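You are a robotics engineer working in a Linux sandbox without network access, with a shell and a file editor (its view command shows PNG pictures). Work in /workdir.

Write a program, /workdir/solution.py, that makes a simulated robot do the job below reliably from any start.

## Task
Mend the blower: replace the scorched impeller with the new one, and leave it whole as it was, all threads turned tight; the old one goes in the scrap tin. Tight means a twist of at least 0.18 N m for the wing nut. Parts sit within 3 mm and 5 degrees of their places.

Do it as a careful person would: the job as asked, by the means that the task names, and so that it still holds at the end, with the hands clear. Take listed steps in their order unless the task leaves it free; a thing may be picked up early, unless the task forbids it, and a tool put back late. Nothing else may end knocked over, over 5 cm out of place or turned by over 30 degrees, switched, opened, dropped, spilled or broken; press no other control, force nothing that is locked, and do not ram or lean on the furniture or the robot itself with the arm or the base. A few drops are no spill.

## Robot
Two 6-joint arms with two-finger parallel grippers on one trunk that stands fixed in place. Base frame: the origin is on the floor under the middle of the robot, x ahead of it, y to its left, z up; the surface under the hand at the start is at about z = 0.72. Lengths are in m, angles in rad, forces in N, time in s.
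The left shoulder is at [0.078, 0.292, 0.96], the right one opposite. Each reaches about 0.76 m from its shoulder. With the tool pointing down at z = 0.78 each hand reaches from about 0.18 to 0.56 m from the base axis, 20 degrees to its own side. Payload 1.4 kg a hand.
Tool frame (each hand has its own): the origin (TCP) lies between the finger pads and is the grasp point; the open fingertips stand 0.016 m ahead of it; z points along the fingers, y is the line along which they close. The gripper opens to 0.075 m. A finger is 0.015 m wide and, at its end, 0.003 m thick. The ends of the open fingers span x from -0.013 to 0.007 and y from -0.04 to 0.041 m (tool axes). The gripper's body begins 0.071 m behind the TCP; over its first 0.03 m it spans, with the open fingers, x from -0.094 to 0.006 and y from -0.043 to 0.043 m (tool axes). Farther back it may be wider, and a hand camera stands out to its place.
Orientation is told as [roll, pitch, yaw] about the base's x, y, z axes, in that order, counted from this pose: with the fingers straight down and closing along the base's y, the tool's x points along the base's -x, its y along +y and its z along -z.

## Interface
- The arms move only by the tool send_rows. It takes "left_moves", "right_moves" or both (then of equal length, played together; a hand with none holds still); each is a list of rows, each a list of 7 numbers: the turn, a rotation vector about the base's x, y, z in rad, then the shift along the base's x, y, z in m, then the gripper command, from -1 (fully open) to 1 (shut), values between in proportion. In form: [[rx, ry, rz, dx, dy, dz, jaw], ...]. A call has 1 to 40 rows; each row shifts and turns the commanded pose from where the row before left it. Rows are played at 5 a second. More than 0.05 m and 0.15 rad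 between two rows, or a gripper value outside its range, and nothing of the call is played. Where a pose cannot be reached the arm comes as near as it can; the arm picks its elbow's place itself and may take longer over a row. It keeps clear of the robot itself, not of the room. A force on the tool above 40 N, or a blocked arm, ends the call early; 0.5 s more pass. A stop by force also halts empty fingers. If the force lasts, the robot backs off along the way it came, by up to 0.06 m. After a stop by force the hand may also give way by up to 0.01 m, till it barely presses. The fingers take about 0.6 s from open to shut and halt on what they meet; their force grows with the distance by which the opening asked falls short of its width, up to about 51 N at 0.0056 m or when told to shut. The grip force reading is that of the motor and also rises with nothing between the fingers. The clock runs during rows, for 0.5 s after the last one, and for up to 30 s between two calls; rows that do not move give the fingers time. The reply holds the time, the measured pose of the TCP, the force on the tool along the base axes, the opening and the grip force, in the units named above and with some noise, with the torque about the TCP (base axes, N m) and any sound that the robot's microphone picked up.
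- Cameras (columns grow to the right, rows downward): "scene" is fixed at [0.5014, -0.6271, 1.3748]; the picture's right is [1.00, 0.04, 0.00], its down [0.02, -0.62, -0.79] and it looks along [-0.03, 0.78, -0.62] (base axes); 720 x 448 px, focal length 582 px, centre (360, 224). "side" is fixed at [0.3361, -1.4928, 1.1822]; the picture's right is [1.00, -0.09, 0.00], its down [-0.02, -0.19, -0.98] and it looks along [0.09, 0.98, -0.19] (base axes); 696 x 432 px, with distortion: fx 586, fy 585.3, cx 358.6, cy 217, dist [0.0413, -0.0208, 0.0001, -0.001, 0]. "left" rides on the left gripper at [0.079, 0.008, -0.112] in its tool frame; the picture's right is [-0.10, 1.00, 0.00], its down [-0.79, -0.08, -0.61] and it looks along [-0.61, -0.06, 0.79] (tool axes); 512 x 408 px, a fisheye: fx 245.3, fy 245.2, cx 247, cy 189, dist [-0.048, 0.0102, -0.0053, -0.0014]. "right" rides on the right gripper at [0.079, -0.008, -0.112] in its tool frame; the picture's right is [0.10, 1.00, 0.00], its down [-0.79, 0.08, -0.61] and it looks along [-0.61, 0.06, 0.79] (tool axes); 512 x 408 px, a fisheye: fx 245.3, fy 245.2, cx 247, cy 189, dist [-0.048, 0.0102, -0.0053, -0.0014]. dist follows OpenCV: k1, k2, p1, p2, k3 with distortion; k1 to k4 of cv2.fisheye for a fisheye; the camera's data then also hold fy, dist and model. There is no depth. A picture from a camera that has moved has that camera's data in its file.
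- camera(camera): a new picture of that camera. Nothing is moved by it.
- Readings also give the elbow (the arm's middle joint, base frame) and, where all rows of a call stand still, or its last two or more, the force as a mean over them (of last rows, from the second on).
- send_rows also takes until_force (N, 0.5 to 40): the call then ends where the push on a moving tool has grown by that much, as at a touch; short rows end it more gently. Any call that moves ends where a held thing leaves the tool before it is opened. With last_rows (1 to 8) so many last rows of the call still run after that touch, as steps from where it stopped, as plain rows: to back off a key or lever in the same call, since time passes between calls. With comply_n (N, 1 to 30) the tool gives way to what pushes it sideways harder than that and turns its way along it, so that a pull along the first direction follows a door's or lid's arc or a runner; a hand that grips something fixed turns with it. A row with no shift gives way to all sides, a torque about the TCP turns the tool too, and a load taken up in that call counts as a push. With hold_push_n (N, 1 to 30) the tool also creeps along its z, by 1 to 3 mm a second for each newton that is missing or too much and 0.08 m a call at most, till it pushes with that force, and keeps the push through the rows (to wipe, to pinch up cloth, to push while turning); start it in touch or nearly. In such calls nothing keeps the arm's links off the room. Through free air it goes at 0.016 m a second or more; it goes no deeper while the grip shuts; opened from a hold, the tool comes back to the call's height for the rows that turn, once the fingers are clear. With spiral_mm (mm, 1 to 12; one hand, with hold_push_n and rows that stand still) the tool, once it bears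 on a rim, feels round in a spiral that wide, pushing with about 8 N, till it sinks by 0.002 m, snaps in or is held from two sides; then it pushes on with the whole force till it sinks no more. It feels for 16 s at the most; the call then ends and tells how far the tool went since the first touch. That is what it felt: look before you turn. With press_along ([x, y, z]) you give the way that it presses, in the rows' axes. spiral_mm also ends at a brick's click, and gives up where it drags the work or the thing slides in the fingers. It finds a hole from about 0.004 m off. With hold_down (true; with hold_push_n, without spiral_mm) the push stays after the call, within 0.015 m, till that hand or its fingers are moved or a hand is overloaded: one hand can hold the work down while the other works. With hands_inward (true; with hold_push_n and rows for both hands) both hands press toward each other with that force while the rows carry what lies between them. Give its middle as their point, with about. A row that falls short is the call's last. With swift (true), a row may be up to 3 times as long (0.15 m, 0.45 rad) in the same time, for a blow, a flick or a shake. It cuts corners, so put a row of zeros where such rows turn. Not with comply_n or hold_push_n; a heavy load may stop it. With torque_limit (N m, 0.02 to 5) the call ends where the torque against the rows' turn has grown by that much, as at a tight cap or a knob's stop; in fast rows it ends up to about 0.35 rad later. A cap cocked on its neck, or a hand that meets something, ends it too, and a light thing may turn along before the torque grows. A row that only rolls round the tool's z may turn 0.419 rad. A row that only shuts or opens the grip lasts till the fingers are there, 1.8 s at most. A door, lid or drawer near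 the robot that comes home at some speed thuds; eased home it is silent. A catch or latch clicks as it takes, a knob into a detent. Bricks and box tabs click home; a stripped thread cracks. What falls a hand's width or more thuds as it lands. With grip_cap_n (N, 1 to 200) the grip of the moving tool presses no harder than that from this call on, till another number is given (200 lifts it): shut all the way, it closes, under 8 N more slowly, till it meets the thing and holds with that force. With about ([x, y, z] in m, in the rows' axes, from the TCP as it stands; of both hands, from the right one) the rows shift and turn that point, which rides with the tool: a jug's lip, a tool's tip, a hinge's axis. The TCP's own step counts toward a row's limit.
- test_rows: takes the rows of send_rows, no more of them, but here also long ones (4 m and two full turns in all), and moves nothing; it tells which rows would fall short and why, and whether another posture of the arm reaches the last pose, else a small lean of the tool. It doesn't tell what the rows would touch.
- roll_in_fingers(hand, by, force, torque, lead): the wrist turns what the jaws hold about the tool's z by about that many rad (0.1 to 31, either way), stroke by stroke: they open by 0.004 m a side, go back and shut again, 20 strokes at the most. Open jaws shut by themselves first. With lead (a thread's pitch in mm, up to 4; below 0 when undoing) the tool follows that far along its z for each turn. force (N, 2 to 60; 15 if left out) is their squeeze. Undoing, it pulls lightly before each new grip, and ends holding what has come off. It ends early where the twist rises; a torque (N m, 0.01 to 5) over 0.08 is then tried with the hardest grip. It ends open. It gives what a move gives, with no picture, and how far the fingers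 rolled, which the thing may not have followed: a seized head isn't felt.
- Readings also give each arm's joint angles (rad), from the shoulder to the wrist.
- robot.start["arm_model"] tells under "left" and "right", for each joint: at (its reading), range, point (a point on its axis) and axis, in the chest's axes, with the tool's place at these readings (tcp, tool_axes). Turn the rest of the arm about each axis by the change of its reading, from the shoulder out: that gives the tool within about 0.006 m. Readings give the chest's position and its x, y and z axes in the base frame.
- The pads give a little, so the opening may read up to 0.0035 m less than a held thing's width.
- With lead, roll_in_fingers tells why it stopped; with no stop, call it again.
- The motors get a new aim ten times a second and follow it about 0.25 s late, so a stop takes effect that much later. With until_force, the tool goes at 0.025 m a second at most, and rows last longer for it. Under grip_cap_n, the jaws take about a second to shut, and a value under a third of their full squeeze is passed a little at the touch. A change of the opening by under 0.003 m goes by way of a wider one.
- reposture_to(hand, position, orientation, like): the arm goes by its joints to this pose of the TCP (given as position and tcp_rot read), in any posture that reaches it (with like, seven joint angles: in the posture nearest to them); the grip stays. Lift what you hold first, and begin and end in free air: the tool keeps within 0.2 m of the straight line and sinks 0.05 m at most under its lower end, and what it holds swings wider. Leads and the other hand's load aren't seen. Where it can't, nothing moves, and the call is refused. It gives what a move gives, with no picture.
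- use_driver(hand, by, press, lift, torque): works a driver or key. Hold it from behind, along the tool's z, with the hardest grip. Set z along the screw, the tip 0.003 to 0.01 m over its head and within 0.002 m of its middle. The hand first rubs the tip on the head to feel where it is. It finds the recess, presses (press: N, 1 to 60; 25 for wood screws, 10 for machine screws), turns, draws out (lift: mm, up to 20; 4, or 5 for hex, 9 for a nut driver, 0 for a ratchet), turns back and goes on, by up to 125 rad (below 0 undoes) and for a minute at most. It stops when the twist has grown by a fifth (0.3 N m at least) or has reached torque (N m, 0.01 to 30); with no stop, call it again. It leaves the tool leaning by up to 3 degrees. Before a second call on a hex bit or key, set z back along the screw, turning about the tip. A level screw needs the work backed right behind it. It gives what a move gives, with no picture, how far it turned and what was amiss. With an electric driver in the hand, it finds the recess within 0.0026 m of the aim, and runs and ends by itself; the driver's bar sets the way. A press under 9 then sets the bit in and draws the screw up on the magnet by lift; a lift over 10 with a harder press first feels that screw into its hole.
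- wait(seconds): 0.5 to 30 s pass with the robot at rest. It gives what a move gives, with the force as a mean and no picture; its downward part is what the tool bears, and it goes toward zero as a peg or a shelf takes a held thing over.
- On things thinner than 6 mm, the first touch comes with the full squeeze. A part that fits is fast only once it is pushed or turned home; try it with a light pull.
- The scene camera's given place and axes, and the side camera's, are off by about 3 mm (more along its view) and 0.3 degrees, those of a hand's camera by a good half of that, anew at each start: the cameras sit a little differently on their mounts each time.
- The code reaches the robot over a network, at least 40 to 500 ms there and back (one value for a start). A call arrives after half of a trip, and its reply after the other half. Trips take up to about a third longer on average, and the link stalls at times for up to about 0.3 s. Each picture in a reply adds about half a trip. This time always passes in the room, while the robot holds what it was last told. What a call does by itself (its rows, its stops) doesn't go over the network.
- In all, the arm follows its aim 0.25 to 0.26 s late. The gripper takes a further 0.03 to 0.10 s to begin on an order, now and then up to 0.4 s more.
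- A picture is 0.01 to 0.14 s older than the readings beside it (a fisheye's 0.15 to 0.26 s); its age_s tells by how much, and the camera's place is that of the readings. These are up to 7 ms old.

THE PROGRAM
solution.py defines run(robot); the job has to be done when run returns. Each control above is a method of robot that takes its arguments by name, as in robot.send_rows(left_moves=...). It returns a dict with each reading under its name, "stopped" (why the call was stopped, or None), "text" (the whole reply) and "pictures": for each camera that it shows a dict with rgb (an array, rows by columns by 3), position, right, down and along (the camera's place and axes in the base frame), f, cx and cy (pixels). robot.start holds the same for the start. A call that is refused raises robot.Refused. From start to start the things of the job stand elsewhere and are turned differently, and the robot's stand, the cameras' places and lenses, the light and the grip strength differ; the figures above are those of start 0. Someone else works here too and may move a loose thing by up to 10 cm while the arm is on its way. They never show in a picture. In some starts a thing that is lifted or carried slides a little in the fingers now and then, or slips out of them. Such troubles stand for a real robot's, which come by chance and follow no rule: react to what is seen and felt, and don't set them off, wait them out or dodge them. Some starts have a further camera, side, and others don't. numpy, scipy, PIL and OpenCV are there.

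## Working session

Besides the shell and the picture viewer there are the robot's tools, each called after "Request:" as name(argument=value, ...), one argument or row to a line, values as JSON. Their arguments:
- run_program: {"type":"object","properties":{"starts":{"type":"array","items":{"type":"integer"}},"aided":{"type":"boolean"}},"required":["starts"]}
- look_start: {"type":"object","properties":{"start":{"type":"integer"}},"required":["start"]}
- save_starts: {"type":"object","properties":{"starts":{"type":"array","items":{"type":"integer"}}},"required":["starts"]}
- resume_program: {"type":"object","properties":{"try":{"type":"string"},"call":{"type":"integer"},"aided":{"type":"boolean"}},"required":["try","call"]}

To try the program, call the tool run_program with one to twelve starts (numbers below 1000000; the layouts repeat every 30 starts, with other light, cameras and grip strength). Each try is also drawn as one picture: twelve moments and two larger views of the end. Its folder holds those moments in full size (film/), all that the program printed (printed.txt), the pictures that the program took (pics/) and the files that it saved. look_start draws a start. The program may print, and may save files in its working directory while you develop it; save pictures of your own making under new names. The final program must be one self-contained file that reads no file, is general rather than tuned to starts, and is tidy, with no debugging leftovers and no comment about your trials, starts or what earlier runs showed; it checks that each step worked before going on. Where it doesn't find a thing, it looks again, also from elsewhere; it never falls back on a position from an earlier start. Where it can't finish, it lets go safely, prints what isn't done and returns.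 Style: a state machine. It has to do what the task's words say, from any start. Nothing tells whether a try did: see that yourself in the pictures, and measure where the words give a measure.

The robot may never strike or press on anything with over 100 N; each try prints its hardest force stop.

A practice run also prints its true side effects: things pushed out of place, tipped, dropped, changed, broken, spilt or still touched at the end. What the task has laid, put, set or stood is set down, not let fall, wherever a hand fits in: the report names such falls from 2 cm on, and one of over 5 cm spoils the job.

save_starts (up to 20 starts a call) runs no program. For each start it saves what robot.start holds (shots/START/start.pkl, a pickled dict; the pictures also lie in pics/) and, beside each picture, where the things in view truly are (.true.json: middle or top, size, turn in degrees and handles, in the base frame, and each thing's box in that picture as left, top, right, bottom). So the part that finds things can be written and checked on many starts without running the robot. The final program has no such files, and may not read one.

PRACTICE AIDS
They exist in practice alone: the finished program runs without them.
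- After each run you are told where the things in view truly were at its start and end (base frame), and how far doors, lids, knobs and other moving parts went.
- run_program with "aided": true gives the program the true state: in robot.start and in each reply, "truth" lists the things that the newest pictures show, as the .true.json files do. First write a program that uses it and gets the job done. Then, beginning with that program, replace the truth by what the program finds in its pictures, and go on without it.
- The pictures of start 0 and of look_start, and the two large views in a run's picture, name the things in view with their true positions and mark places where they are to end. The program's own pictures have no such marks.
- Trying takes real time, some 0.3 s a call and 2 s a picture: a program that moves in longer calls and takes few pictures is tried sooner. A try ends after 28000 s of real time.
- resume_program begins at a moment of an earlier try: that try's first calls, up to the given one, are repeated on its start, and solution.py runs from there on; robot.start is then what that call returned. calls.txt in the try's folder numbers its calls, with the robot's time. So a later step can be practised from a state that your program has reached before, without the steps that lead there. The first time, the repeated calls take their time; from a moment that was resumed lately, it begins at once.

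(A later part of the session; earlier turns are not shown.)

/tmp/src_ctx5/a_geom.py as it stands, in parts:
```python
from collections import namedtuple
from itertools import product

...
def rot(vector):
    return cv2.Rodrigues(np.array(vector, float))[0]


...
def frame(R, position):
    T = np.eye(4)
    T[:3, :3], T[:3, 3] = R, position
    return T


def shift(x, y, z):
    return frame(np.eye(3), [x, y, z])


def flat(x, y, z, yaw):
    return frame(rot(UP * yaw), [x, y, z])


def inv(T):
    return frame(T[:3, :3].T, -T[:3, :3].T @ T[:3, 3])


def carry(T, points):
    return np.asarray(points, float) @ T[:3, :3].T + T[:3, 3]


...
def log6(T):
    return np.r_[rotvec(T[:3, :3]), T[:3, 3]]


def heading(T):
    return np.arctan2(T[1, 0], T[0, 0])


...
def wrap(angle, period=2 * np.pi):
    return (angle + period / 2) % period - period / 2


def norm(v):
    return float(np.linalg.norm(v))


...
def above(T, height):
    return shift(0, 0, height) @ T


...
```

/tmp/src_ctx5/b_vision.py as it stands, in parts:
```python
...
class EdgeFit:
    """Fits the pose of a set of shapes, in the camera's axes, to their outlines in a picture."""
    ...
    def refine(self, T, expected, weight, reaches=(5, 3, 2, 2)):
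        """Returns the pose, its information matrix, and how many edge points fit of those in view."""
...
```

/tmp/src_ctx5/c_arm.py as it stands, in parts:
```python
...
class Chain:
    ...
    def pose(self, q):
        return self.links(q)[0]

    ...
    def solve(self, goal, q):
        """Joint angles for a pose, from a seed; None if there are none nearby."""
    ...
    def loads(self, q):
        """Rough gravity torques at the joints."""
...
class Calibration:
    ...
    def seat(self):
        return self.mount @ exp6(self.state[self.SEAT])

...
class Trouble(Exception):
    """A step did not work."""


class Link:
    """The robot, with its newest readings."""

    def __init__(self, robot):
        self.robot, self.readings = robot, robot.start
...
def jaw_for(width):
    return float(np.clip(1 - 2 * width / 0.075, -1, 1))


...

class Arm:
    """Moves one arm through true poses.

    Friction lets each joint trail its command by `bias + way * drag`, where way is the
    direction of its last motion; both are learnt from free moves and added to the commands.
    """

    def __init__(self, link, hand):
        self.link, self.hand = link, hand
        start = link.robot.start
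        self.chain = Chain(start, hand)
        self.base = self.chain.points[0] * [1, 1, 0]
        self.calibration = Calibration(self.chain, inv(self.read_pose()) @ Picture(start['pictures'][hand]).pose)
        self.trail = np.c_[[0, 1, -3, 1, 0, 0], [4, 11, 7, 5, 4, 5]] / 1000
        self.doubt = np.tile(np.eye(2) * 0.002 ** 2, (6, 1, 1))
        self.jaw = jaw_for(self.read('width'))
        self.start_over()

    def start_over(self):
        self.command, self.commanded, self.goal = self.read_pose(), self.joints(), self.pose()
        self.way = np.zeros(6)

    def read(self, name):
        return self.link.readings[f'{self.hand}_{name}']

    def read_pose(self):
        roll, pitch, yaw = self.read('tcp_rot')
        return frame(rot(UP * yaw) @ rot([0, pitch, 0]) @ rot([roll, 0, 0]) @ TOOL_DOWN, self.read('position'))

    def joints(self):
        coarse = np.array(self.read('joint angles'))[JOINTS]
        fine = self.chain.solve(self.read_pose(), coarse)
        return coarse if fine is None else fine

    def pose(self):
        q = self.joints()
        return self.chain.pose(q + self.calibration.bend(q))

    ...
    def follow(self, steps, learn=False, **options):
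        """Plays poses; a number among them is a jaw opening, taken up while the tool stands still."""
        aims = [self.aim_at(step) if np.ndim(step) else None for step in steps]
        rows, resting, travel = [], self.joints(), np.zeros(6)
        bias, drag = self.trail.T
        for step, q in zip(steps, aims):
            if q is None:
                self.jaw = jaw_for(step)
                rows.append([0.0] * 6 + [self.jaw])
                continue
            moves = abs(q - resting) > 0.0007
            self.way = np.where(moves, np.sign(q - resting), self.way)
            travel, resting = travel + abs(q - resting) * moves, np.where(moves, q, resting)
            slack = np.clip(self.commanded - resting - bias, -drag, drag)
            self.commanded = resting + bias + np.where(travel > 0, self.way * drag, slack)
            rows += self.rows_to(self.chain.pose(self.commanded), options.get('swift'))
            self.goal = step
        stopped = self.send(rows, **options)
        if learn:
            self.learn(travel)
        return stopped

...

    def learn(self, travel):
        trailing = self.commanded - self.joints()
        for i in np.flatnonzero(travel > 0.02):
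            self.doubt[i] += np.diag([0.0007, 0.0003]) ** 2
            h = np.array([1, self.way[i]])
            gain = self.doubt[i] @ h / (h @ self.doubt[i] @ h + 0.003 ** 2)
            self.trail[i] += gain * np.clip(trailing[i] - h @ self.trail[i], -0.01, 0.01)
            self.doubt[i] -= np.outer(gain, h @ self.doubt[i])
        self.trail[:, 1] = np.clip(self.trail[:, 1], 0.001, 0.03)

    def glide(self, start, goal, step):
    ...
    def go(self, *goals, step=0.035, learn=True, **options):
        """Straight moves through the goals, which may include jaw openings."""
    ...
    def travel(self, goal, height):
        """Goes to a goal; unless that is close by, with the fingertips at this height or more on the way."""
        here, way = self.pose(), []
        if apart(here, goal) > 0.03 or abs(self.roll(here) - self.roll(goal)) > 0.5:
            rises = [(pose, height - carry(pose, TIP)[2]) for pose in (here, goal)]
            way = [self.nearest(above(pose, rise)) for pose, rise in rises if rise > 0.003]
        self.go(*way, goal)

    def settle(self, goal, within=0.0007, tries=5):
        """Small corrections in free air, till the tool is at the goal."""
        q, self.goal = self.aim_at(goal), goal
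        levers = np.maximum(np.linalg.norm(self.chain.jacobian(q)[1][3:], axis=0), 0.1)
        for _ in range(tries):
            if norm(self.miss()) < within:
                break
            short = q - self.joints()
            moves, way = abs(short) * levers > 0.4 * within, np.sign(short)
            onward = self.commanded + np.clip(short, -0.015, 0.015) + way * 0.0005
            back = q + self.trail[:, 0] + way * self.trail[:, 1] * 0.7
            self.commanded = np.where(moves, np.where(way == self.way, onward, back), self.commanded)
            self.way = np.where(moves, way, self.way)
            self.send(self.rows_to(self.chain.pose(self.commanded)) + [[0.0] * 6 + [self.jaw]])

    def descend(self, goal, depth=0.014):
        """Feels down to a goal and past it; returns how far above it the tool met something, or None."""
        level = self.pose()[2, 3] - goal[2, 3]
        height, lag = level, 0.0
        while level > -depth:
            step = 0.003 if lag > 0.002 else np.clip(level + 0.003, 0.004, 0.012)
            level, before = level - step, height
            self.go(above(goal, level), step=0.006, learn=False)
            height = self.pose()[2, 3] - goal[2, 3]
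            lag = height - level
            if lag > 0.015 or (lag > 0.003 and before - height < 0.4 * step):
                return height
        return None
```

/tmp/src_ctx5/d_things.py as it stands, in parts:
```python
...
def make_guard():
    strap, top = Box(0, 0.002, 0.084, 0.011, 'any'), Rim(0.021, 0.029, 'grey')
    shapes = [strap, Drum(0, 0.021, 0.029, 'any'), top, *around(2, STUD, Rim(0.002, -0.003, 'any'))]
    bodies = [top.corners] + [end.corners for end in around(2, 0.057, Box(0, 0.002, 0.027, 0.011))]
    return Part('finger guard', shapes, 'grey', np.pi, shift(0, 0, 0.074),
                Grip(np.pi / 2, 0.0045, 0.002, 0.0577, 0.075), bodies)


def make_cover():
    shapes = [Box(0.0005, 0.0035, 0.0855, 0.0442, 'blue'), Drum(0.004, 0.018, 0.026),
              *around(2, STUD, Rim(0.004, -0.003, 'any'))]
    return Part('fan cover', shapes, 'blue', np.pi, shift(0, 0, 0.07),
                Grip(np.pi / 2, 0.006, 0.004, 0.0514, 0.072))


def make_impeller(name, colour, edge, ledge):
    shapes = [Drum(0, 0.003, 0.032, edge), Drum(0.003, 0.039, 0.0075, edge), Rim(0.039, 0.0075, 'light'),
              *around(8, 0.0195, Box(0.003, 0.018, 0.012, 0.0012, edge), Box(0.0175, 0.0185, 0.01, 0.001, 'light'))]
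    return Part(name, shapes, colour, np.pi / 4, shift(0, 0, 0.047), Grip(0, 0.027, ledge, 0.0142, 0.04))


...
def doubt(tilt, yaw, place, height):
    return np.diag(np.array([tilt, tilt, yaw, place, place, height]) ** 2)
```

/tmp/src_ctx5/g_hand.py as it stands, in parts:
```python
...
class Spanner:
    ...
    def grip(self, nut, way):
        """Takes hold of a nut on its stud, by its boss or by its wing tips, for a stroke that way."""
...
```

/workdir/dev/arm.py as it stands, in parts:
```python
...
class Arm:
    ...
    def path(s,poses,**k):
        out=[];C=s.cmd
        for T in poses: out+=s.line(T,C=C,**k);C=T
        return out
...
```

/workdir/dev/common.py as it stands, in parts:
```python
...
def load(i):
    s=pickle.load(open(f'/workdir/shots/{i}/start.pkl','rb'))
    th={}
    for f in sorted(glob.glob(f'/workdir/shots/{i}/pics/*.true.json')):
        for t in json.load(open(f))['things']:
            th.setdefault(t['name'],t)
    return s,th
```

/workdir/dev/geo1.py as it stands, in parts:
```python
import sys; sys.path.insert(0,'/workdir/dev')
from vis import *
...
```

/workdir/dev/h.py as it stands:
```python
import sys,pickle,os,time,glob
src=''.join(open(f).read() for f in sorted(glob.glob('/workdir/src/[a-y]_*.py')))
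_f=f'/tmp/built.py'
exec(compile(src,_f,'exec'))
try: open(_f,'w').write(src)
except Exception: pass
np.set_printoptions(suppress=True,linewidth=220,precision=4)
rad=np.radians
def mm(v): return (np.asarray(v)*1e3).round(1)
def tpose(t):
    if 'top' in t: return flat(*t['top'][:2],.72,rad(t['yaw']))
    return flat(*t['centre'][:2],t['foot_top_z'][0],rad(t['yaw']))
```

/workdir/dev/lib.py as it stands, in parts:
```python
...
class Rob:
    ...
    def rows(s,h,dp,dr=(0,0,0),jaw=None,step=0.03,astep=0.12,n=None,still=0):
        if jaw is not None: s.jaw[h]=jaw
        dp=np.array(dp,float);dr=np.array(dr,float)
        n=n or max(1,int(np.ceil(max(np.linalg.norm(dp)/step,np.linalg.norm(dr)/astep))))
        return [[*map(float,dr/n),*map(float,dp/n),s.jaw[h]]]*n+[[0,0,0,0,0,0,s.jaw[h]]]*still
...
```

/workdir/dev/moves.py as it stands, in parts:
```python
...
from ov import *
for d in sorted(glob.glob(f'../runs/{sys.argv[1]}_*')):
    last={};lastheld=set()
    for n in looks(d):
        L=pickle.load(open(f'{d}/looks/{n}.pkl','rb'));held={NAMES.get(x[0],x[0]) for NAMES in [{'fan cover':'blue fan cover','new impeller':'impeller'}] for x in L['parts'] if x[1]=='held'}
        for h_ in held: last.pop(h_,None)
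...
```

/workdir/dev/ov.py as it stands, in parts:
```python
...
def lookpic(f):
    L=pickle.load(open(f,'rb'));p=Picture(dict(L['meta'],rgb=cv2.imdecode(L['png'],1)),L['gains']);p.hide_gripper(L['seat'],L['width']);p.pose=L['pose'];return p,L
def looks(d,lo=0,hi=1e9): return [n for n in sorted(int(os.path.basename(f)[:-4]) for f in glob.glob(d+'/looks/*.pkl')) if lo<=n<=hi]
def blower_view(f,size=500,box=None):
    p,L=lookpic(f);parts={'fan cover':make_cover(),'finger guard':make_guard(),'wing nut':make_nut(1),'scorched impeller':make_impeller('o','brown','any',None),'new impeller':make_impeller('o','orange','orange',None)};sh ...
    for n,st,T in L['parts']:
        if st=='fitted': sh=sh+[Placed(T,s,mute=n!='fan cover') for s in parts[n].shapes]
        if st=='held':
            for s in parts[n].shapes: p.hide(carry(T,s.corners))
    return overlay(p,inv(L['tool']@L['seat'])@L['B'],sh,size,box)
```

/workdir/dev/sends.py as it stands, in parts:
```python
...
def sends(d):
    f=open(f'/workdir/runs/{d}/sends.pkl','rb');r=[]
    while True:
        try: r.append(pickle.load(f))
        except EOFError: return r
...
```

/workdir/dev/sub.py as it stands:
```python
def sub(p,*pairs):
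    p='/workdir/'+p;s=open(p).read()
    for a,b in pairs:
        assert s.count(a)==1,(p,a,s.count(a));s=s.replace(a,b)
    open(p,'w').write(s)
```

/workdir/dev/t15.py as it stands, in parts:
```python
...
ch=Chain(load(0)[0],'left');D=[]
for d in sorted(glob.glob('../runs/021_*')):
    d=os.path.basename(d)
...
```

```bash
cd /workdir/dev && cat > /tmp/e1.py <<'EOF'
import sys;sys.path.insert(0,'/workdir/dev')
from sub import sub
sub('src/c_arm.py',
('''    """A step did not work."""

''','''    """A step did not work."""


class Slip(Trouble):
    """The fingers have lost their hold."""

'''),
('''class Arm:
    """Moves one arm through true poses.

    Friction lets each joint trail its command by `bias + way * drag`, where way is the
    direction of its last motion; both are learnt from free moves and added to the commands.
    """
''','''class Friction:
    """A Kalman filter for how far the joints trail their commands, fed by free moves.

    Its state: the error of the command that is kept track of (a turn and a shift), each
    joint's steady lag, and its drag, which counts along the way that it has last moved.
    """

    ERROR = np.array([3, 3, 3, 1, 1, 1]) / 1000
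    NOISE = np.array([3, 4, 6, 5, 4, 4]) / 1000

    def __init__(self):
        self.state = np.r_[np.zeros(6), 0, -4, -3, 0, 0, 0, 3.5, 12.5, 7, 5.5, 5.5, 6] / 1000
        self.spread = np.diag(np.r_[np.zeros(6), [0.002] * 12] ** 2)

    def unsettle(self, amount):
        self.spread[:6, :6] += np.diag((amount * self.ERROR) ** 2)

    @staticmethod
    def shares(loads):
        """The shoulder's drag grows with its load."""
        return np.array([1, 0.4 + 0.06 * loads[1], 1, 1, 1, 1])

    def lag_and_drag(self, loads):
        return self.state[6:12], np.maximum(self.state[12:], 0.001) * self.shares(loads)

    def learn(self, trailing, jacobian, loads, way, moved):
        """Takes in how far the joints that have moved trail; returns the tracked command's error."""
        self.spread += np.diag(np.r_[0.3 * self.ERROR, [0.0003] * 6, [0.00015] * 6] ** 2)
        H = np.hstack([np.linalg.inv(jacobian), np.eye(6), np.diag(way * self.shares(loads))])[moved]
        spread = H @ self.spread @ H.T + np.diag(self.NOISE[moved] ** 2)
        gain, most = self.spread @ H.T @ np.linalg.inv(spread), 2.5 * np.sqrt(np.diag(spread))
        state = self.state + gain @ np.clip(trailing[moved] - H @ self.state, -most, most)
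        self.state, self.spread = np.r_[np.zeros(6), state[6:]], self.spread - gain @ H @ self.spread
        return state[:6]


class Arm:
    """Moves one arm through true poses, adding to each command what friction takes away."""
'''),
('''        self.trail = np.c_[[0, 1, -3, 1, 0, 0], [4, 11, 7, 5, 4, 5]] / 1000
        self.doubt = np.tile(np.eye(2) * 0.002 ** 2, (6, 1, 1))
        self.jaw = jaw_for(self.read('width'))
        self.start_over()

    def start_over(self):
        self.command, self.commanded, self.goal = self.read_pose(), self.joints(), self.pose()
        self.way = np.zeros(6)
''','''        self.friction, self.jaw = Friction(), jaw_for(self.read('width'))
        self.start_over(2)

    def start_over(self, doubt):
        """Takes the robot's command to be where the arm is, as it is after a stop."""
        self.command, self.commanded, self.goal = self.read_pose(), self.joints(), self.pose()
        self.way = np.zeros(6)
        self.friction.unsettle(doubt)
'''),
('''        bias, drag = self.trail.T
        for step, q in zip(steps, aims):
            if q is None:
                self.jaw = jaw_for(step)
                rows.append([0.0] * 6 + [self.jaw])
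                continue
''','''        for step, q in zip(steps, aims):
            if q is None:
                self.jaw = jaw_for(step)
                rows.append([0.0] * 6 + [self.jaw])
                continue
            lag, drag = self.friction.lag_and_drag(self.chain.loads(q))
'''),
('''            slack = np.clip(self.commanded - resting - bias, -drag, drag)
            self.commanded = resting + bias + np.where''','''            slack = np.clip(self.commanded - resting - lag, -drag, drag)
            self.commanded = resting + lag + np.where'''),
('''        if learn:
            self.learn(travel)
''','''        if learn and travel.max() > 0.02:
            self.learn(travel > 0.02)
'''),
('''                self.start_over()
                if ('torque_limit' in options and 'torque' in fault) or ('grip_cap_n' in options and 'left the' in fault):
                    return True
                raise Trouble(f'the {self.hand} arm was stopped: {fault}')
''','''                self.start_over(8 if 'reach' in fault else 3)
                if 'torque_limit' in options and 'torque' in fault:
                    return True
                raise (Slip if 'left the tool' in fault else Trouble)(f'the {self.hand} arm was stopped: {fault}')
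'''),
('''    def learn(self, travel):
        trailing = self.commanded - self.joints()
        for i in np.flatnonzero(travel > 0.02):
            self.doubt[i] += np.diag([0.0007, 0.0003]) ** 2
            h = np.array([1, self.way[i]])
            gain = self.doubt[i] @ h / (h @ self.doubt[i] @ h + 0.003 ** 2)
            self.trail[i] += gain * np.clip(trailing[i] - h @ self.trail[i], -0.01, 0.01)
            self.doubt[i] -= np.outer(gain, h @ self.doubt[i])
        self.trail[:, 1] = np.clip(self.trail[:, 1], 0.001, 0.03)
''','''    def learn(self, moved):
        q = self.joints()
        jacobian = self.chain.jacobian(q)[1]
        error = self.friction.learn(self.commanded - q, jacobian, self.chain.loads(q), self.way, moved)
        self.command = frame(rot(-error[:3]) @ self.command[:3, :3], self.command[:3, 3] - error[3:])
        self.commanded = self.commanded - np.linalg.solve(jacobian, error)

    def shut(self):
        """Closes the fingers; returns their opening."""
        with suppress(Slip):
            self.follow([0.0], grip_cap_n=45)
        return self.read('width')
'''),
('''        for _ in range(tries):
            if norm(self.miss()) < within:
                break
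            short = q - self.joints()
            moves, way = abs(short) * levers > 0.4 * within, np.sign(short)
            onward = self.commanded + np.clip(short, -0.015, 0.015) + way * 0.0005
            back = q + self.trail[:, 0] + way * self.trail[:, 1] * 0.7
''','''        (lag, drag), spent = self.friction.lag_and_drag(self.chain.loads(q)), 0.0
        for _ in range(tries):
            miss = norm(self.miss())
            if miss < within or spent > 0.011:
                break
            short, spent = q - self.joints(), spent + min(miss, 0.005)
            moves, way = abs(short) * levers > 0.4 * within, np.sign(short)
            onward = self.commanded + short * min(1, 0.005 / miss) + way * 0.0005
            back = q + lag + way * drag * 0.7
'''),
('''        level = self.pose()[2, 3] - goal[2, 3]
        height, lag = level, 0.0
        while level > -depth:
            step = 0.003 if lag > 0.002 else np.clip(level + 0.003, 0.004, 0.012)
            level, before = level - step, height
            self.go(above(goal, level), step=0.006, learn=False)
            height = self.pose()[2, 3] - goal[2, 3]
            lag = height - level
            if lag > 0.015 or (lag > 0.003 and before - height < 0.4 * step):
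                return height
        return None''','''        level = self.pose()[2, 3] - goal[2, 3]
        track, lag = [(level, level)], 0.0
        while level > -depth:
            level -= 0.003 if lag > 0.002 else np.clip(level + 0.003, 0.004, 0.012)
            self.go(above(goal, level), step=0.006, learn=False)
            height = self.pose()[2, 3] - goal[2, 3]
            lag = height - level
            if lag > 0.015 or (lag > 0.004 and any(asked - level > 0.0055 and got - height < 0.002 for asked, got in track)):
                return height
            track.append((level, height))
        return None'''))
sub('src/a_geom.py',('from itertools','from contextlib import suppress\nfrom itertools'))
EOF
python /tmp/e1.py; cat sends.py; python - <<'EOF'
import sys;sys.path.insert(0,'/workdir/dev')
from sends import *
for d,a,b in (('021_start16',614,617),('021_start24',200,1000)):
    S=[s for s in sends(d) if a<=s['n']<=b]
    last=None
    for s in S:
        if 'descend' in s['who']:
            if last!=s['n']-1: print('\n',s['n'],s['who'][0],end=' ')
            print(f"({s['goal'][2,3]*1e3-720:.0f},{s['pose'][2,3]*1e3-720:.1f},{s['F'][2]:.0f})",end=' ');last=s['n']
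EOF
```

```text
from h import *
from common import load
def sends(d):
    f=open(f'/workdir/runs/{d}/sends.pkl','rb');r=[]
    while True:
        try: r.append(pickle.load(f))
        except EOFError: return r
def show(d,a,b):
    pc=None
    for s in sends(d):
        if a<=s['n']<=b: print(s['n'],s['who'][-2][:6],s['who'][-1][:6],s['rows'],'dc',None if pc is None else mm(s['c']-pc).round().astype(int),'dq',mm(s['q']-s['q0']).round().astype(int),'trail',mm(s['c']-s['q']).round().astype(int),'miss',mm((s['pose']-s['goal'])[:3,3]),'Fz',s['F'][2])
        pc=s['c']
if __name__=='__main__':
    d=sys.argv[1];show(d,int(sys.argv[2]),int(sys.argv[3]));s=sends(d)[-1];print(mm(s['trail']).T)

 615 g (80,82.8,1) (77,82.5,0) 
 380 g (58,63.2,2) (55,61.7,1) (52,59.1,1) (49,53.6,0) (46,47.8,1) (43,46.4,1) (40,45.8,2) 
 390 g (56,58.8,0) (53,57.2,2) (50,54.0,0) (47,51.3,0) (44,49.9,1) (41,47.4,1) (38,43.5,1) (35,41.1,1) (32,37.5,2) (29,35.2,1) (26,29.6,1) (23,26.5,1) (20,24.8,1) (17,21.1,2) (14,20.2,1) 
 419 g (18,20.0,-0) (11,19.0,5) 
 429 g (51,52.9,0) (48,49.8,1) (45,47.7,2) (42,45.7,1) (39,40.9,0) (36,36.6,1) (24,28.0,2) (21,25.3,1) (18,21.0,2) (15,21.0,2) 
 644 g (52,55.5,0) (49,53.2,1) (46,48.9,1) (43,46.5,2) (40,43.0,1) (37,41.2,2) (34,38.2,2) (31,34.7,1) (28,31.3,1) (25,29.1,1) (22,25.6,0) (19,23.6,0) (16,21.7,3) (13,21.4,6) 
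 671 g (97,100.1,1) (94,97.2,1) (91,93.4,2) (88,93.1,3) 
 682 g (48,48.4,0) (36,36.9,1) (24,24.1,0) (18,22.9,2) 
 701 g (96,95.9,-1) (88,93.4,1) 
 715 g (54,55.0,-1) (42,41.3,-0) (30,31.1,0) (23,27.3,3) (20,26.8,6) 
 760 g (87,92.7,2) (84,86.1,0) (72,74.5,1) (69,70.0,1) (57,58.5,0) (52,55.9,1) (49,55.0,2) 
 782 g (50,53.1,2) (47,48.5,1) (36,40.3,1) (33,38.4,2) (30,38.0,5) 
 807 g (50,50.7,1) (38,40.4,1) (35,36.9,2) (32,36.8,3) 
 831 g (112,112.2,1) (100,104.6,4) (97,104.8,4) 
 839 g (107,105.8,-0) (95,95.6,1) (87,91.2,3) (84,91.0,4) 
 859 g (31,29.8,1) (19,22.3,4) (16,22.0,7) 
 882 g (96,104.3,0) 
 888 g (99,92.8,-1) (89,91.5,-0) (86,89.6,1) (83,89.7,5) 
 902 g (25,21.7,2) (18,20.8,2) (15,20.6,4) 
 920 g (99,109.2,-0) 
 930 g (106,109.1,1) (103,107.6,2) (100,107.5,5) 
 938 g (101,99.2,0) (92,95.2,0) (89,94.7,-0) 
 956 g (19,18.7,1) (15,18.3,4) (12,18.0,8) 
 979 g (21,18.6,2) (15,18.1,6) 
```

```bash
cd /workdir/runs; for d in 021_* 020_start12 019_start8; do echo $d $(grep -h "^CHECK" $d/out.txt | sed 's/CHECK//; s/  */ /g'); done; grep -h "turn.*True" 021_*/out.txt | sed 's/miss.*//' | awk '{print $4,$7,$9}' | tr '\n' ';'; echo; grep -h "END cpu" 021_*/out.txt | tr '\n' ' '; sed -n '/^\[3[0-5][0-9] /p' 021_start16/out.txt | cut -c1-120 | head -30
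```

```text
021_start13 [ -7.8 18. -2358.9 -6.8 -1. -6.8] [ 3.4 -8.5 -2.8 -0.6 1.4 -0.7] [-59.8 -6.4 -1.5 0. 0.6 0.8]
021_start14 [ 22.3 13.8 1569. -5.7 -0.7 -5.6] [-4.4 -1.7 0.6 0.4 1.2 -0.3] [-65.4 0.2 4.8 -0.4 1.3 1. ]
021_start16 [ 24.6 1.6 3139.7 -6.4 0.1 -6.8] [13.5 5.1 -3.5 -1. 0.5 0.2] [ 7.4 -4.6 3.9 -0.5 2.2 1.3]
021_start21 [ -23.6 1.3 -2353.6 -4.1 4.1 -5.3] [-7.5 -6.4 3.1 0.4 2.2 0.3] [-70.3 -17. -3.2 -0.6 1.9 1.1]
021_start22 [ 18.4 16.5 2355.6 -6.6 -0.5 -7.3] [15.7 -1.5 -5.4 0.4 0.2 0.1] [ 3.3 5.2 -2.9 0.4 0.9 1.5]
021_start23 [ -12. 6.4 -786.6 -4.1 -2.4 -4.5] [ 9.4 2.3 0. 0.2 -0.6 0. ] [-1.5 -3.5 9.9 0.4 -0. 1.6]
021_start24 [ -25.4 6.1 -1572.2 -0.6 -6.9 -9.2] [12.4 -0. 0.8 0.9 -1. -1.3] [17.4 -6.4 2.1 1.2 -0.4 -0.1]
021_start25 [ 2.7 21.9 -1578.8 -6.8 0.7 -7.6] [-10.5 -5.9 -6.2 -0.8 0.9 0.3] [-70.4 -7.5 -8. -0.3 -1.1 1.1]
021_start26 [ -1.3 9.2 -2355.8 -0.9 -2.1 -0.1] [ 9.9 5.1 0.4 -0.1 -0.7 0.4] [-6. 2.9 1.6 0.3 -0.3 1.6]
021_start27 [-21.1 12.2 778.4 4.5 -5.6 -7. ] [14.9 2.8 1.9 -0.6 0.3 -0. ] [62. 1.7 -4. -0.3 -0.6 1.3]
021_start28 [ -35.6 22.5 -2367.7 -6.1 -3.7 -7.2] [ 9.5 5.5 -0.6 -0.3 -1.1 0.3] [ 5.9 -0. 1.5 -0.8 0.9 1.5]
021_start29 [ 30.3 -0.9 3140.8 -7. -0.2 -7.5] [13.3 -1.6 0.1 0.6 -1.5 0.2] [-4.1 -3.6 -6.2 0.1 0.2 1.1]
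020_start12 [ -18.2 -17. -3133.9 -6.9 -0.8 -7.8] [ 9.6 1.8 -6.3 0.8 -0.6 0. ] [ 3.6 -5.6 4.5 -0.1 1. 1.4]
019_start8 [ -15.6 -14.2 -2351.8 -5.9 -1. -7. ] [11.1 1.3 -1.8 0.5 0.8 0.4] [-3.3 -4.6 3.3 0.3 0.5 1.4]
-179 76.0 -0.08;-90 76.0 0.02;-179 76.0 -0.04;-179 76.0 -0.05;-179 76.0 -0.04;-179 76.0 -0.02;-180 76.0 0.01;-179 76.0 -0.07;-89 79.2 -0.07;-90 77.4 -0.01;-90 76.9 -0.05;-90 76.0 -0.05;-91 76.0 -0.02;-86 76.0 -0.11;-179 76.0 -0.04;-180 76.0 -0.02;-179 76.0 -0.05;-178 76.0 -0.05;-179 76.0 -0.04;-179 76.0 -0.04;
[1345 2056] END cpu 59 [1697 2419] END cpu 81 [989 1591] END cpu 53 [1360 2282] END cpu 69 [594 1108] END cpu 42 [933 1699] END cpu 46 [1640 2376] END cpu 69 [719 1031] END cpu 46 [911 1511] END cpu 48 [735 1010] END cpu 45 [899 1590] END cpu 47 [760 1492] END cpu 44 [302 444]    grip 0.0122 42.3 miss [ 0.1  0.5 -0.9] tipB [-71.8  -0.4  82.2]
[303 446]    turn 90 False z 81.1 Mz -0.1 miss [-1.  -0.4 -1.8] w 0.0122 trim 0.8
[314 460]    grip 0.0304 43.8 miss [-0.2  0.8  1. ] tipB [-71.3  -0.5  84.3]
[315 462]    turn 90 False z 81.4 Mz -0.02 miss [-1.7 -0.2  0.1] w 0.0303 trim 0.8
[317 465]    free False
[327 478]    grip 0.0125 40.5 miss [-0.3 -0.6 -2.8] tipB [-72.1   0.7  80.7]
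[328 480]    turn 90 False z 81.6 Mz -0.05 miss [-1.  -0.3 -3.9] w 0.0125 trim 0.8
[330 483]    free False
[336 491]    grip 0.0311 41.2 miss [ 0.4  0.4 -1.3] tipB [-72.   -0.7  82.5]
[337 493]    turn 90 False z 81.9 Mz -0.05 miss [-1.4 -0.4 -1.8] w 0.0308 trim 0.8
[339 496]    free False
[350 511]    grip 0.0122 42.5 miss [-0.8 -0.9 -0.8] tipB [-72.    1.2  83.3]
[351 513]    turn 90 False z 82.0 Mz -0.08 miss [ 1.3 -0.4  0.9] w 0.0122 trim 0.8
[352 514]    free True
[354 516]    held wing nut grip pt [ 3.   0.  16.7] ytilt 0.1 true [-70.3  -1.5 109. ] yaw -153 tilt 1 err [ 0.1  2.3 -2
[354 516] DELIVER wing nut on the table 10
[356 522]    held wing nut grip pt [ 3.   0.  16.7] ytilt 0.1 true [216.3  42.3  41. ] yaw 109 tilt 0 err [ 2.9  1.2 -2.
```

```bash
cd /workdir/dev && cat > t16.py <<'EOF'
# replay of held-part following
from ov import *
P={'fan cover':make_cover(),'finger guard':make_guard(),'scorched impeller':make_impeller('o','brown','any',None),'new impeller':make_impeller('o','orange','orange',None)}
NAMES={'fan cover':'blue fan cover','new impeller':'impeller'}
def follow(picture,part,pose,seat,xs,sway,info):
    fitter=EdgeFit(picture,part.shapes)
    across=inv(seat@pose)[:3,1]
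    spread=doubt(sway,0.04,xs,0.003);spread[3:,3:]+=np.outer(across,across)*0.0015**2
    weight=np.linalg.inv(spread)
    best=first=fitter.refine(pose,pose,weight)
    if best.good<0.65*best.seen:
        slid=max((fitter.refine(pose@flat(0,0,-d,y),pose,weight) for d,y in product((0,.004,.008,.012),(-.1,0,.1))),key=lambda f:f.good)
        if slid.good>1.15*best.good: best=slid
    info.append(f'{first.good/first.seen:.2f}'+(f'>{best.good/best.seen:.2f}' if best is not first else ''))
    return best.pose if best.good>max(20,.3*best.seen) else pose
def replay(d,xs,sway,show):
    B=None;pose=None;E=[];prev=None
    for n in looks(d):
        f=f'{d}/looks/{n}.pkl';L=pickle.load(open(f,'rb'))
        tb=[t for t in L['truth'] if t['name']=='blue fan cover']
        if B is None and tb: B=flat(*tb[0]['centre'][:2],.72,rad(tb[0]['yaw']))
        h=[(i,x) for i,x in enumerate(L['parts']) if x[1]=='held' and x[0] in P]
        if not h: pose=None;prev=f;continue
        i,(name,_,old)=h[0];part=P[name];p,L=lookpic(f)
        if pose is None:
            p0,L0=lookpic(prev);_,st,T=L0['parts'][i];cam=L0['tool']@L0['seat']
            if st=='fitted': W=L0['B']@T
            else:
                W=cam@EdgeFit(p0,part.shapes).fit(inv(cam)@T,doubt(.003 if 'guard' in name else .08,.1,.005,.004),10,.05).pose
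                ray=(W-cam)[:3,3];W=shift(*ray*(T[2,3]-W[2,3])/ray[2])@W
            loc=inv(L0['tool'])@W;loc[1,3]-=carry(loc,part.grip.height*UP)[1];pose=inv(L0['seat'])@loc;start=pose
        info=[];pose=follow(p,part,pose,L['seat'],xs,.003 if 'guard' in name else sway,info)
        Bt=B if np.cos(heading(B)-heading(L['B']))>0 else B@flat(0,0,0,np.pi)
        ts=[t for t in L['truth'] if t['name']==NAMES.get(name,name)]
        if not ts: continue
        T=inv(Bt)@flat(*ts[0]['centre'],rad(ts[0]['yaw']));zc=(part.corners[:,2].max()+part.corners[:,2].min())/2
        e=[carry(inv(L['B'])@L['tool']@L['seat']@X,zc*UP)-T[:3,3] for X in (old,pose)]
        ey=[np.degrees(wrap(heading(inv(L['B'])@L['tool']@L['seat']@X)-heading(T),part.period)) for X in (old,pose)]
        near=norm(T[:2,3])<.012
        if near: E.append((name,e[0],e[1],ey))
        if show: print(n,name[:8],info[0],'chg',mm(log6(inv(start)@pose)),*(('old',mm(e[0]),'new',mm(e[1]),np.round(ey,1)) if near else ()))
    return E
if __name__=='__main__':
    if len(sys.argv)>1: replay('../runs/'+sys.argv[1],1e-4,.02,True);sys.exit()
    for xs,sway in((1e-4,.02),(3e-4,.02),(1e-4,.005)):
        E=sum((replay(d,xs,sway,False) for d in sorted(glob.glob('../runs/021_*'))),[])
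        for name in P:
            X=[e for e in E if e[0]==name];f=lambda k:(mm(np.sqrt(np.mean([e[k]**2 for e in X],0))),mm(np.percentile([norm(e[k][:2]) for e in X],90)))
            print(xs,sway,name[:8],len(X),'old',*f(1),'new',*f(2),np.sqrt(np.mean([np.square(e[3]) for e in X],0)).round(2))
EOF
time python t16.py; python t16.py 021_start14 | head -40
```

```text
0.0001 0.02 fan cove 40 old [0.8 1.3 0.6] 2.5 new [1.3 1.6 1. ] 3.5 [0.57 0.7 ]
0.0001 0.02 finger g 99 old [2.4 2.7 0.8] 5.2 new [1.7 2.3 1.1] 4.4 [1.53 0.52]
0.0001 0.02 scorched 12 old [0.9 0.8 0.7] 1.6 new [0.8 0.6 2.5] 1.4 [0.49 0.52]
0.0001 0.02 new impe 27 old [1.1 1.  1. ] 2.3 new [1.4 1.  1.4] 2.5 [0.29 0.29]
0.0003 0.02 fan cove 40 old [0.8 1.3 0.6] 2.5 new [0.9 1.5 0.7] 2.7 [0.57 0.59]
0.0003 0.02 finger g 99 old [2.4 2.7 0.8] 5.2 new [1.4 1.4 0.6] 2.9 [1.53 0.48]
0.0003 0.02 scorched 12 old [0.9 0.8 0.7] 1.6 new [0.8 0.6 2.4] 1.2 [0.49 0.51]
0.0003 0.02 new impe 27 old [1.1 1.  1. ] 2.3 new [1.2 0.8 1.6] 2.2 [0.29 0.28]
0.0001 0.005 fan cove 40 old [0.8 1.3 0.6] 2.5 new [0.9 1.6 0.9] 3.2 [0.57 0.68]
0.0001 0.005 finger g 99 old [2.4 2.7 0.8] 5.2 new [1.7 2.3 1.1] 4.4 [1.53 0.52]
0.0001 0.005 scorched 12 old [0.9 0.8 0.7] 1.6 new [0.9 0.6 2.8] 1.4 [0.49 0.52]
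0.0001 0.005 new impe 27 old [1.1 1.  1. ] 2.3 new [1.4 1.  1.3] 2.6 [0.29 0.3 ]
377 finger g 0.59 chg [ 0.5 -0.7  6.7 -0.9 -0.   0.6] old [-0.7  1.3  1.6] new [-0.6  1.6  1. ] [0.4 0.3]
379 finger g 0.21>0.41 chg [  0.6  -1.2 159.   -0.7  -0.   -2.5]
403 fan cove 0.62 chg [-10.1   5.3   6.1  -0.6   0.1  -0.3] old [0.5 1.2 1.1] new [0.  1.5 0.5] [0.4 0.2]
405 fan cove 0.87 chg [-7.7  2.   4.1 -0.8  0.2 -0.4]
429 scorched 0.55 chg [14.1 -6.3 12.5  0.  -0.5 -2.1] old [-1.1  0.1  0.1] new [-1.5  0.2 -0.3] [0.5 0.6]
431 scorched 0.60 chg [  6.5 -12.4  15.4   0.   -0.5  -2.7]
434 scorched 0.56 chg [ 12.8 -14.2  16.5   0.   -0.4  -2.3]
458 scorched 0.50 chg [ -7.6 -14.5 -12.   -0.   -1.4   1.5]
460 scorched 0.56 chg [-19.  -26.8 -23.6  -0.   -1.6   0.2]
493 new impe 0.74 chg [ 1.5  7.2 -0.9 -0.9 -0.   0.1]
495 new impe 0.71 chg [-1.1  8.   3.6 -0.9 -0.   0.1] old [-0.   1.9  0.6] new [0.4 1.8 1.1] [0.3 0.3]
497 new impe 0.59 chg [ 4.   5.4  3.6 -0.9 -0.   0.3] old [-0.7  1.   1.1] new [-0.2  1.   1.7] [0.9 0.9]
522 fan cove 0.84 chg [-4.9  7.   1.7 -0.7  0.1 -0.5]
524 fan cove 0.58 chg [ -4.1 -10.3  49.    0.1   0.2  -6.7] old [-0.3  3.  -0.1] new [0.2 2.5 0.3] [0.3 0.5]
526 fan cove 0.59 chg [ -0.3 -15.   46.   -0.2   0.3  -6.9] old [-1.   2.4 -0.2] new [-0.7  1.8  0. ] [1.  1.1]
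557 finger g 0.60 chg [ 0.5 -0.3 -5.5 -1.   0.   0.2]
559 finger g 0.57 chg [ 1.2 -1.2 -0.8 -0.9  0.   0.2] old [-1.1  3.3  0.2] new [-0.8  1.7  0. ] [-0.1  0.5]
561 finger g 0.60 chg [ 2.2 -1.9 -3.8 -0.9  0.   0.2] old [-0.5  1.6  0.9] new [-0.8  0.2  0.6] [0.7 0.6]
real	2m12.209s
user	2m8.083s
sys	0m1.777s
```

```bash
cd /workdir/dev && sed -i 's/for xs,sway in((1e-4,.02),(3e-4,.02),(1e-4,.005)):/for xs,sway in((6e-4,.01),(1.2e-3,.01)):/; s/(-.1,0,.1)/(-.14,-.07,0,.07,.14)/; s/replay(.\.\.\/runs\/.+sys.argv\[1\],1e-4,.02,True)/replay("..\/runs\/"+sys.argv[1],6e-4,.01,True)/' t16.py && (python t16.py > /tmp/t16.txt &) ; python t16.py 021_start14 | head -3;  python t16.py 021_start25 | head -30; grep -E "^\[(37[79]|38[0-7]) " ../runs/021_start14/out.txt | cut -c1-170; sleep 45; cat /tmp/t16.txt
```

```text
377 finger g 0.60 chg [ 0.3 -0.6  6.9 -0.9 -0.1  0.7] old [-0.7  1.3  1.6] new [-0.7  1.5  1.1] [0.4 0.3]
379 finger g 0.26>0.62 chg [  1.8  -2.1 141.7  -0.9  -2.3  -1. ]
403 fan cove 0.62 chg [-6.5  1.9  4.6 -0.8  0.5 -0.5] old [0.5 1.2 1.1] new [-0.2  1.9  0.3] [0.4 0.1]
398 finger g 0.53 chg [-0.2 -1.3 -0.5 -0.3  0.7  1.3] old [0.2 0.4 0.9] new [ 0.2 -1.8  1.3] [-0.4 -0. ]
400 finger g 0.68 chg [ 1.  -1.3 -4.5 -0.4  0.9  1.4]
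425 fan cove 0.65 chg [-1.6  1.  -1.7 -0.1  0.7  0.7] old [0.6 0.9 1.3] new [0.  1.4 0.6] [ 0.  -0.3]
428 fan cove 0.88 chg [ 5.7 -2.1 37.3 -0.3  0.4 -2.4]
453 scorched 0.49 chg [ 5.7 -4.1  7.5 -0.4 -0.2  4.3] old [-0.2 -0.1  0.6] new [ 0.4 -0.   1.6] [0.3 0.2]
455 scorched 0.60 chg [ 8.  -5.1 11.1 -0.4 -0.2  3.8]
489 new impe 0.66 chg [-0.4 -0.6  9.   0.3  0.4  1.5]
491 new impe 0.66 chg [-1.8  2.2 10.5  0.3  0.6  1.7] old [-1.2  0.9 -0.2] new [0.7 0.7 2.2] [0.1 0.3]
493 new impe 0.68 chg [-4.6  4.1  7.9  0.2  1.   2.2] old [-1.7  0.4 -0.4] new [0.8 0.4 2.4] [ 0.4 -0.1]
504 new impe 0.61 chg [ -5.8  10.9 -13.5  -0.2   1.1   0.4] old [-1.5  0.3  0.6] new [0.4 0.2 2.9] [0.5 0.4]
540 fan cove 0.80 chg [ 5.8  6.   4.1 -0.2  3.9  0.4]
543 fan cove 0.68 chg [ 7.6  3.6  5.9 -0.3  4.3  0.2] old [0.4 1.  0.7] new [0.4 1.2 0.6] [-0.6 -0.6]
545 fan cove 0.61 chg [ 7.2  2.9  4.7 -0.3  4.4  0.2] old [-0.1 -0.5  0.1] new [-0.2 -0.3 -0.1] [-0.8 -0.9]
574 finger g 0.66 chg [ 1.2  0.1 -6.  -0.4 -0.5  0.6]
576 finger g 0.47 chg [  0.3  -0.3 -59.8   0.6  -0.8  -1.9] old [0.6 2.1 0.7] new [1.2 1.6 0.3] [-0.6  0.1]
578 finger g 0.45 chg [  0.   -0.6 -60.2   0.5  -1.2  -1.7] old [-0.4 -0.3  0.6] new [ 0.3 -1.1  0.5] [-1.  -0.2]
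589 finger g 0.45 chg [ -0.3  -1.  -60.8   0.5  -1.2  -1.6] old [0.5 3.3 0.6] new [1.7 2.4 0.6] [-1.6 -0.4]
600 finger g 0.45 chg [ -0.6  -1.4 -61.6   0.5  -1.2  -1.6] old [0.7 2.9 0.3] new [1.7 1.9 0.2] [-1.9 -0.8]
611 finger g 0.44 chg [ -0.7  -2.  -60.6   0.5  -1.4  -1.5] old [-0.9 -0.3  0.5] new [ 0.3 -1.4  0.5] [-1.   0.3]
[377 604]    held finger guard grip pt [ 1.3  1.  14.4] ytilt 0.2 true [  1.3  -0.6 115. ] yaw -180 tilt 0 err [-0.6  1.1  2.1] 0deg slant 0.9
[377 604] DELIVER finger guard on the table 8
[379 611]    held finger guard grip pt [ 3.9  0.9 15.9] ytilt 0.1 true [ 338.8 -489.3   28. ] yaw -3 tilt 2 err [9.3 6.8 7.6] 1deg slant 2.0
[383 618]    met 6.2 miss [-0.9 -0.7  8.5] F [0.6, -0.2, 5.1]
[386 622] CHECK finger guard on the table 8
[387 622]    find finger guard loose 0.7 true [ 339.7 -492.1    0. ] yaw -10 tilt 0 err [9.3 6.5 5.3] 0deg slant 1.3
[387 622] TAKE fan cover on the table 7
```

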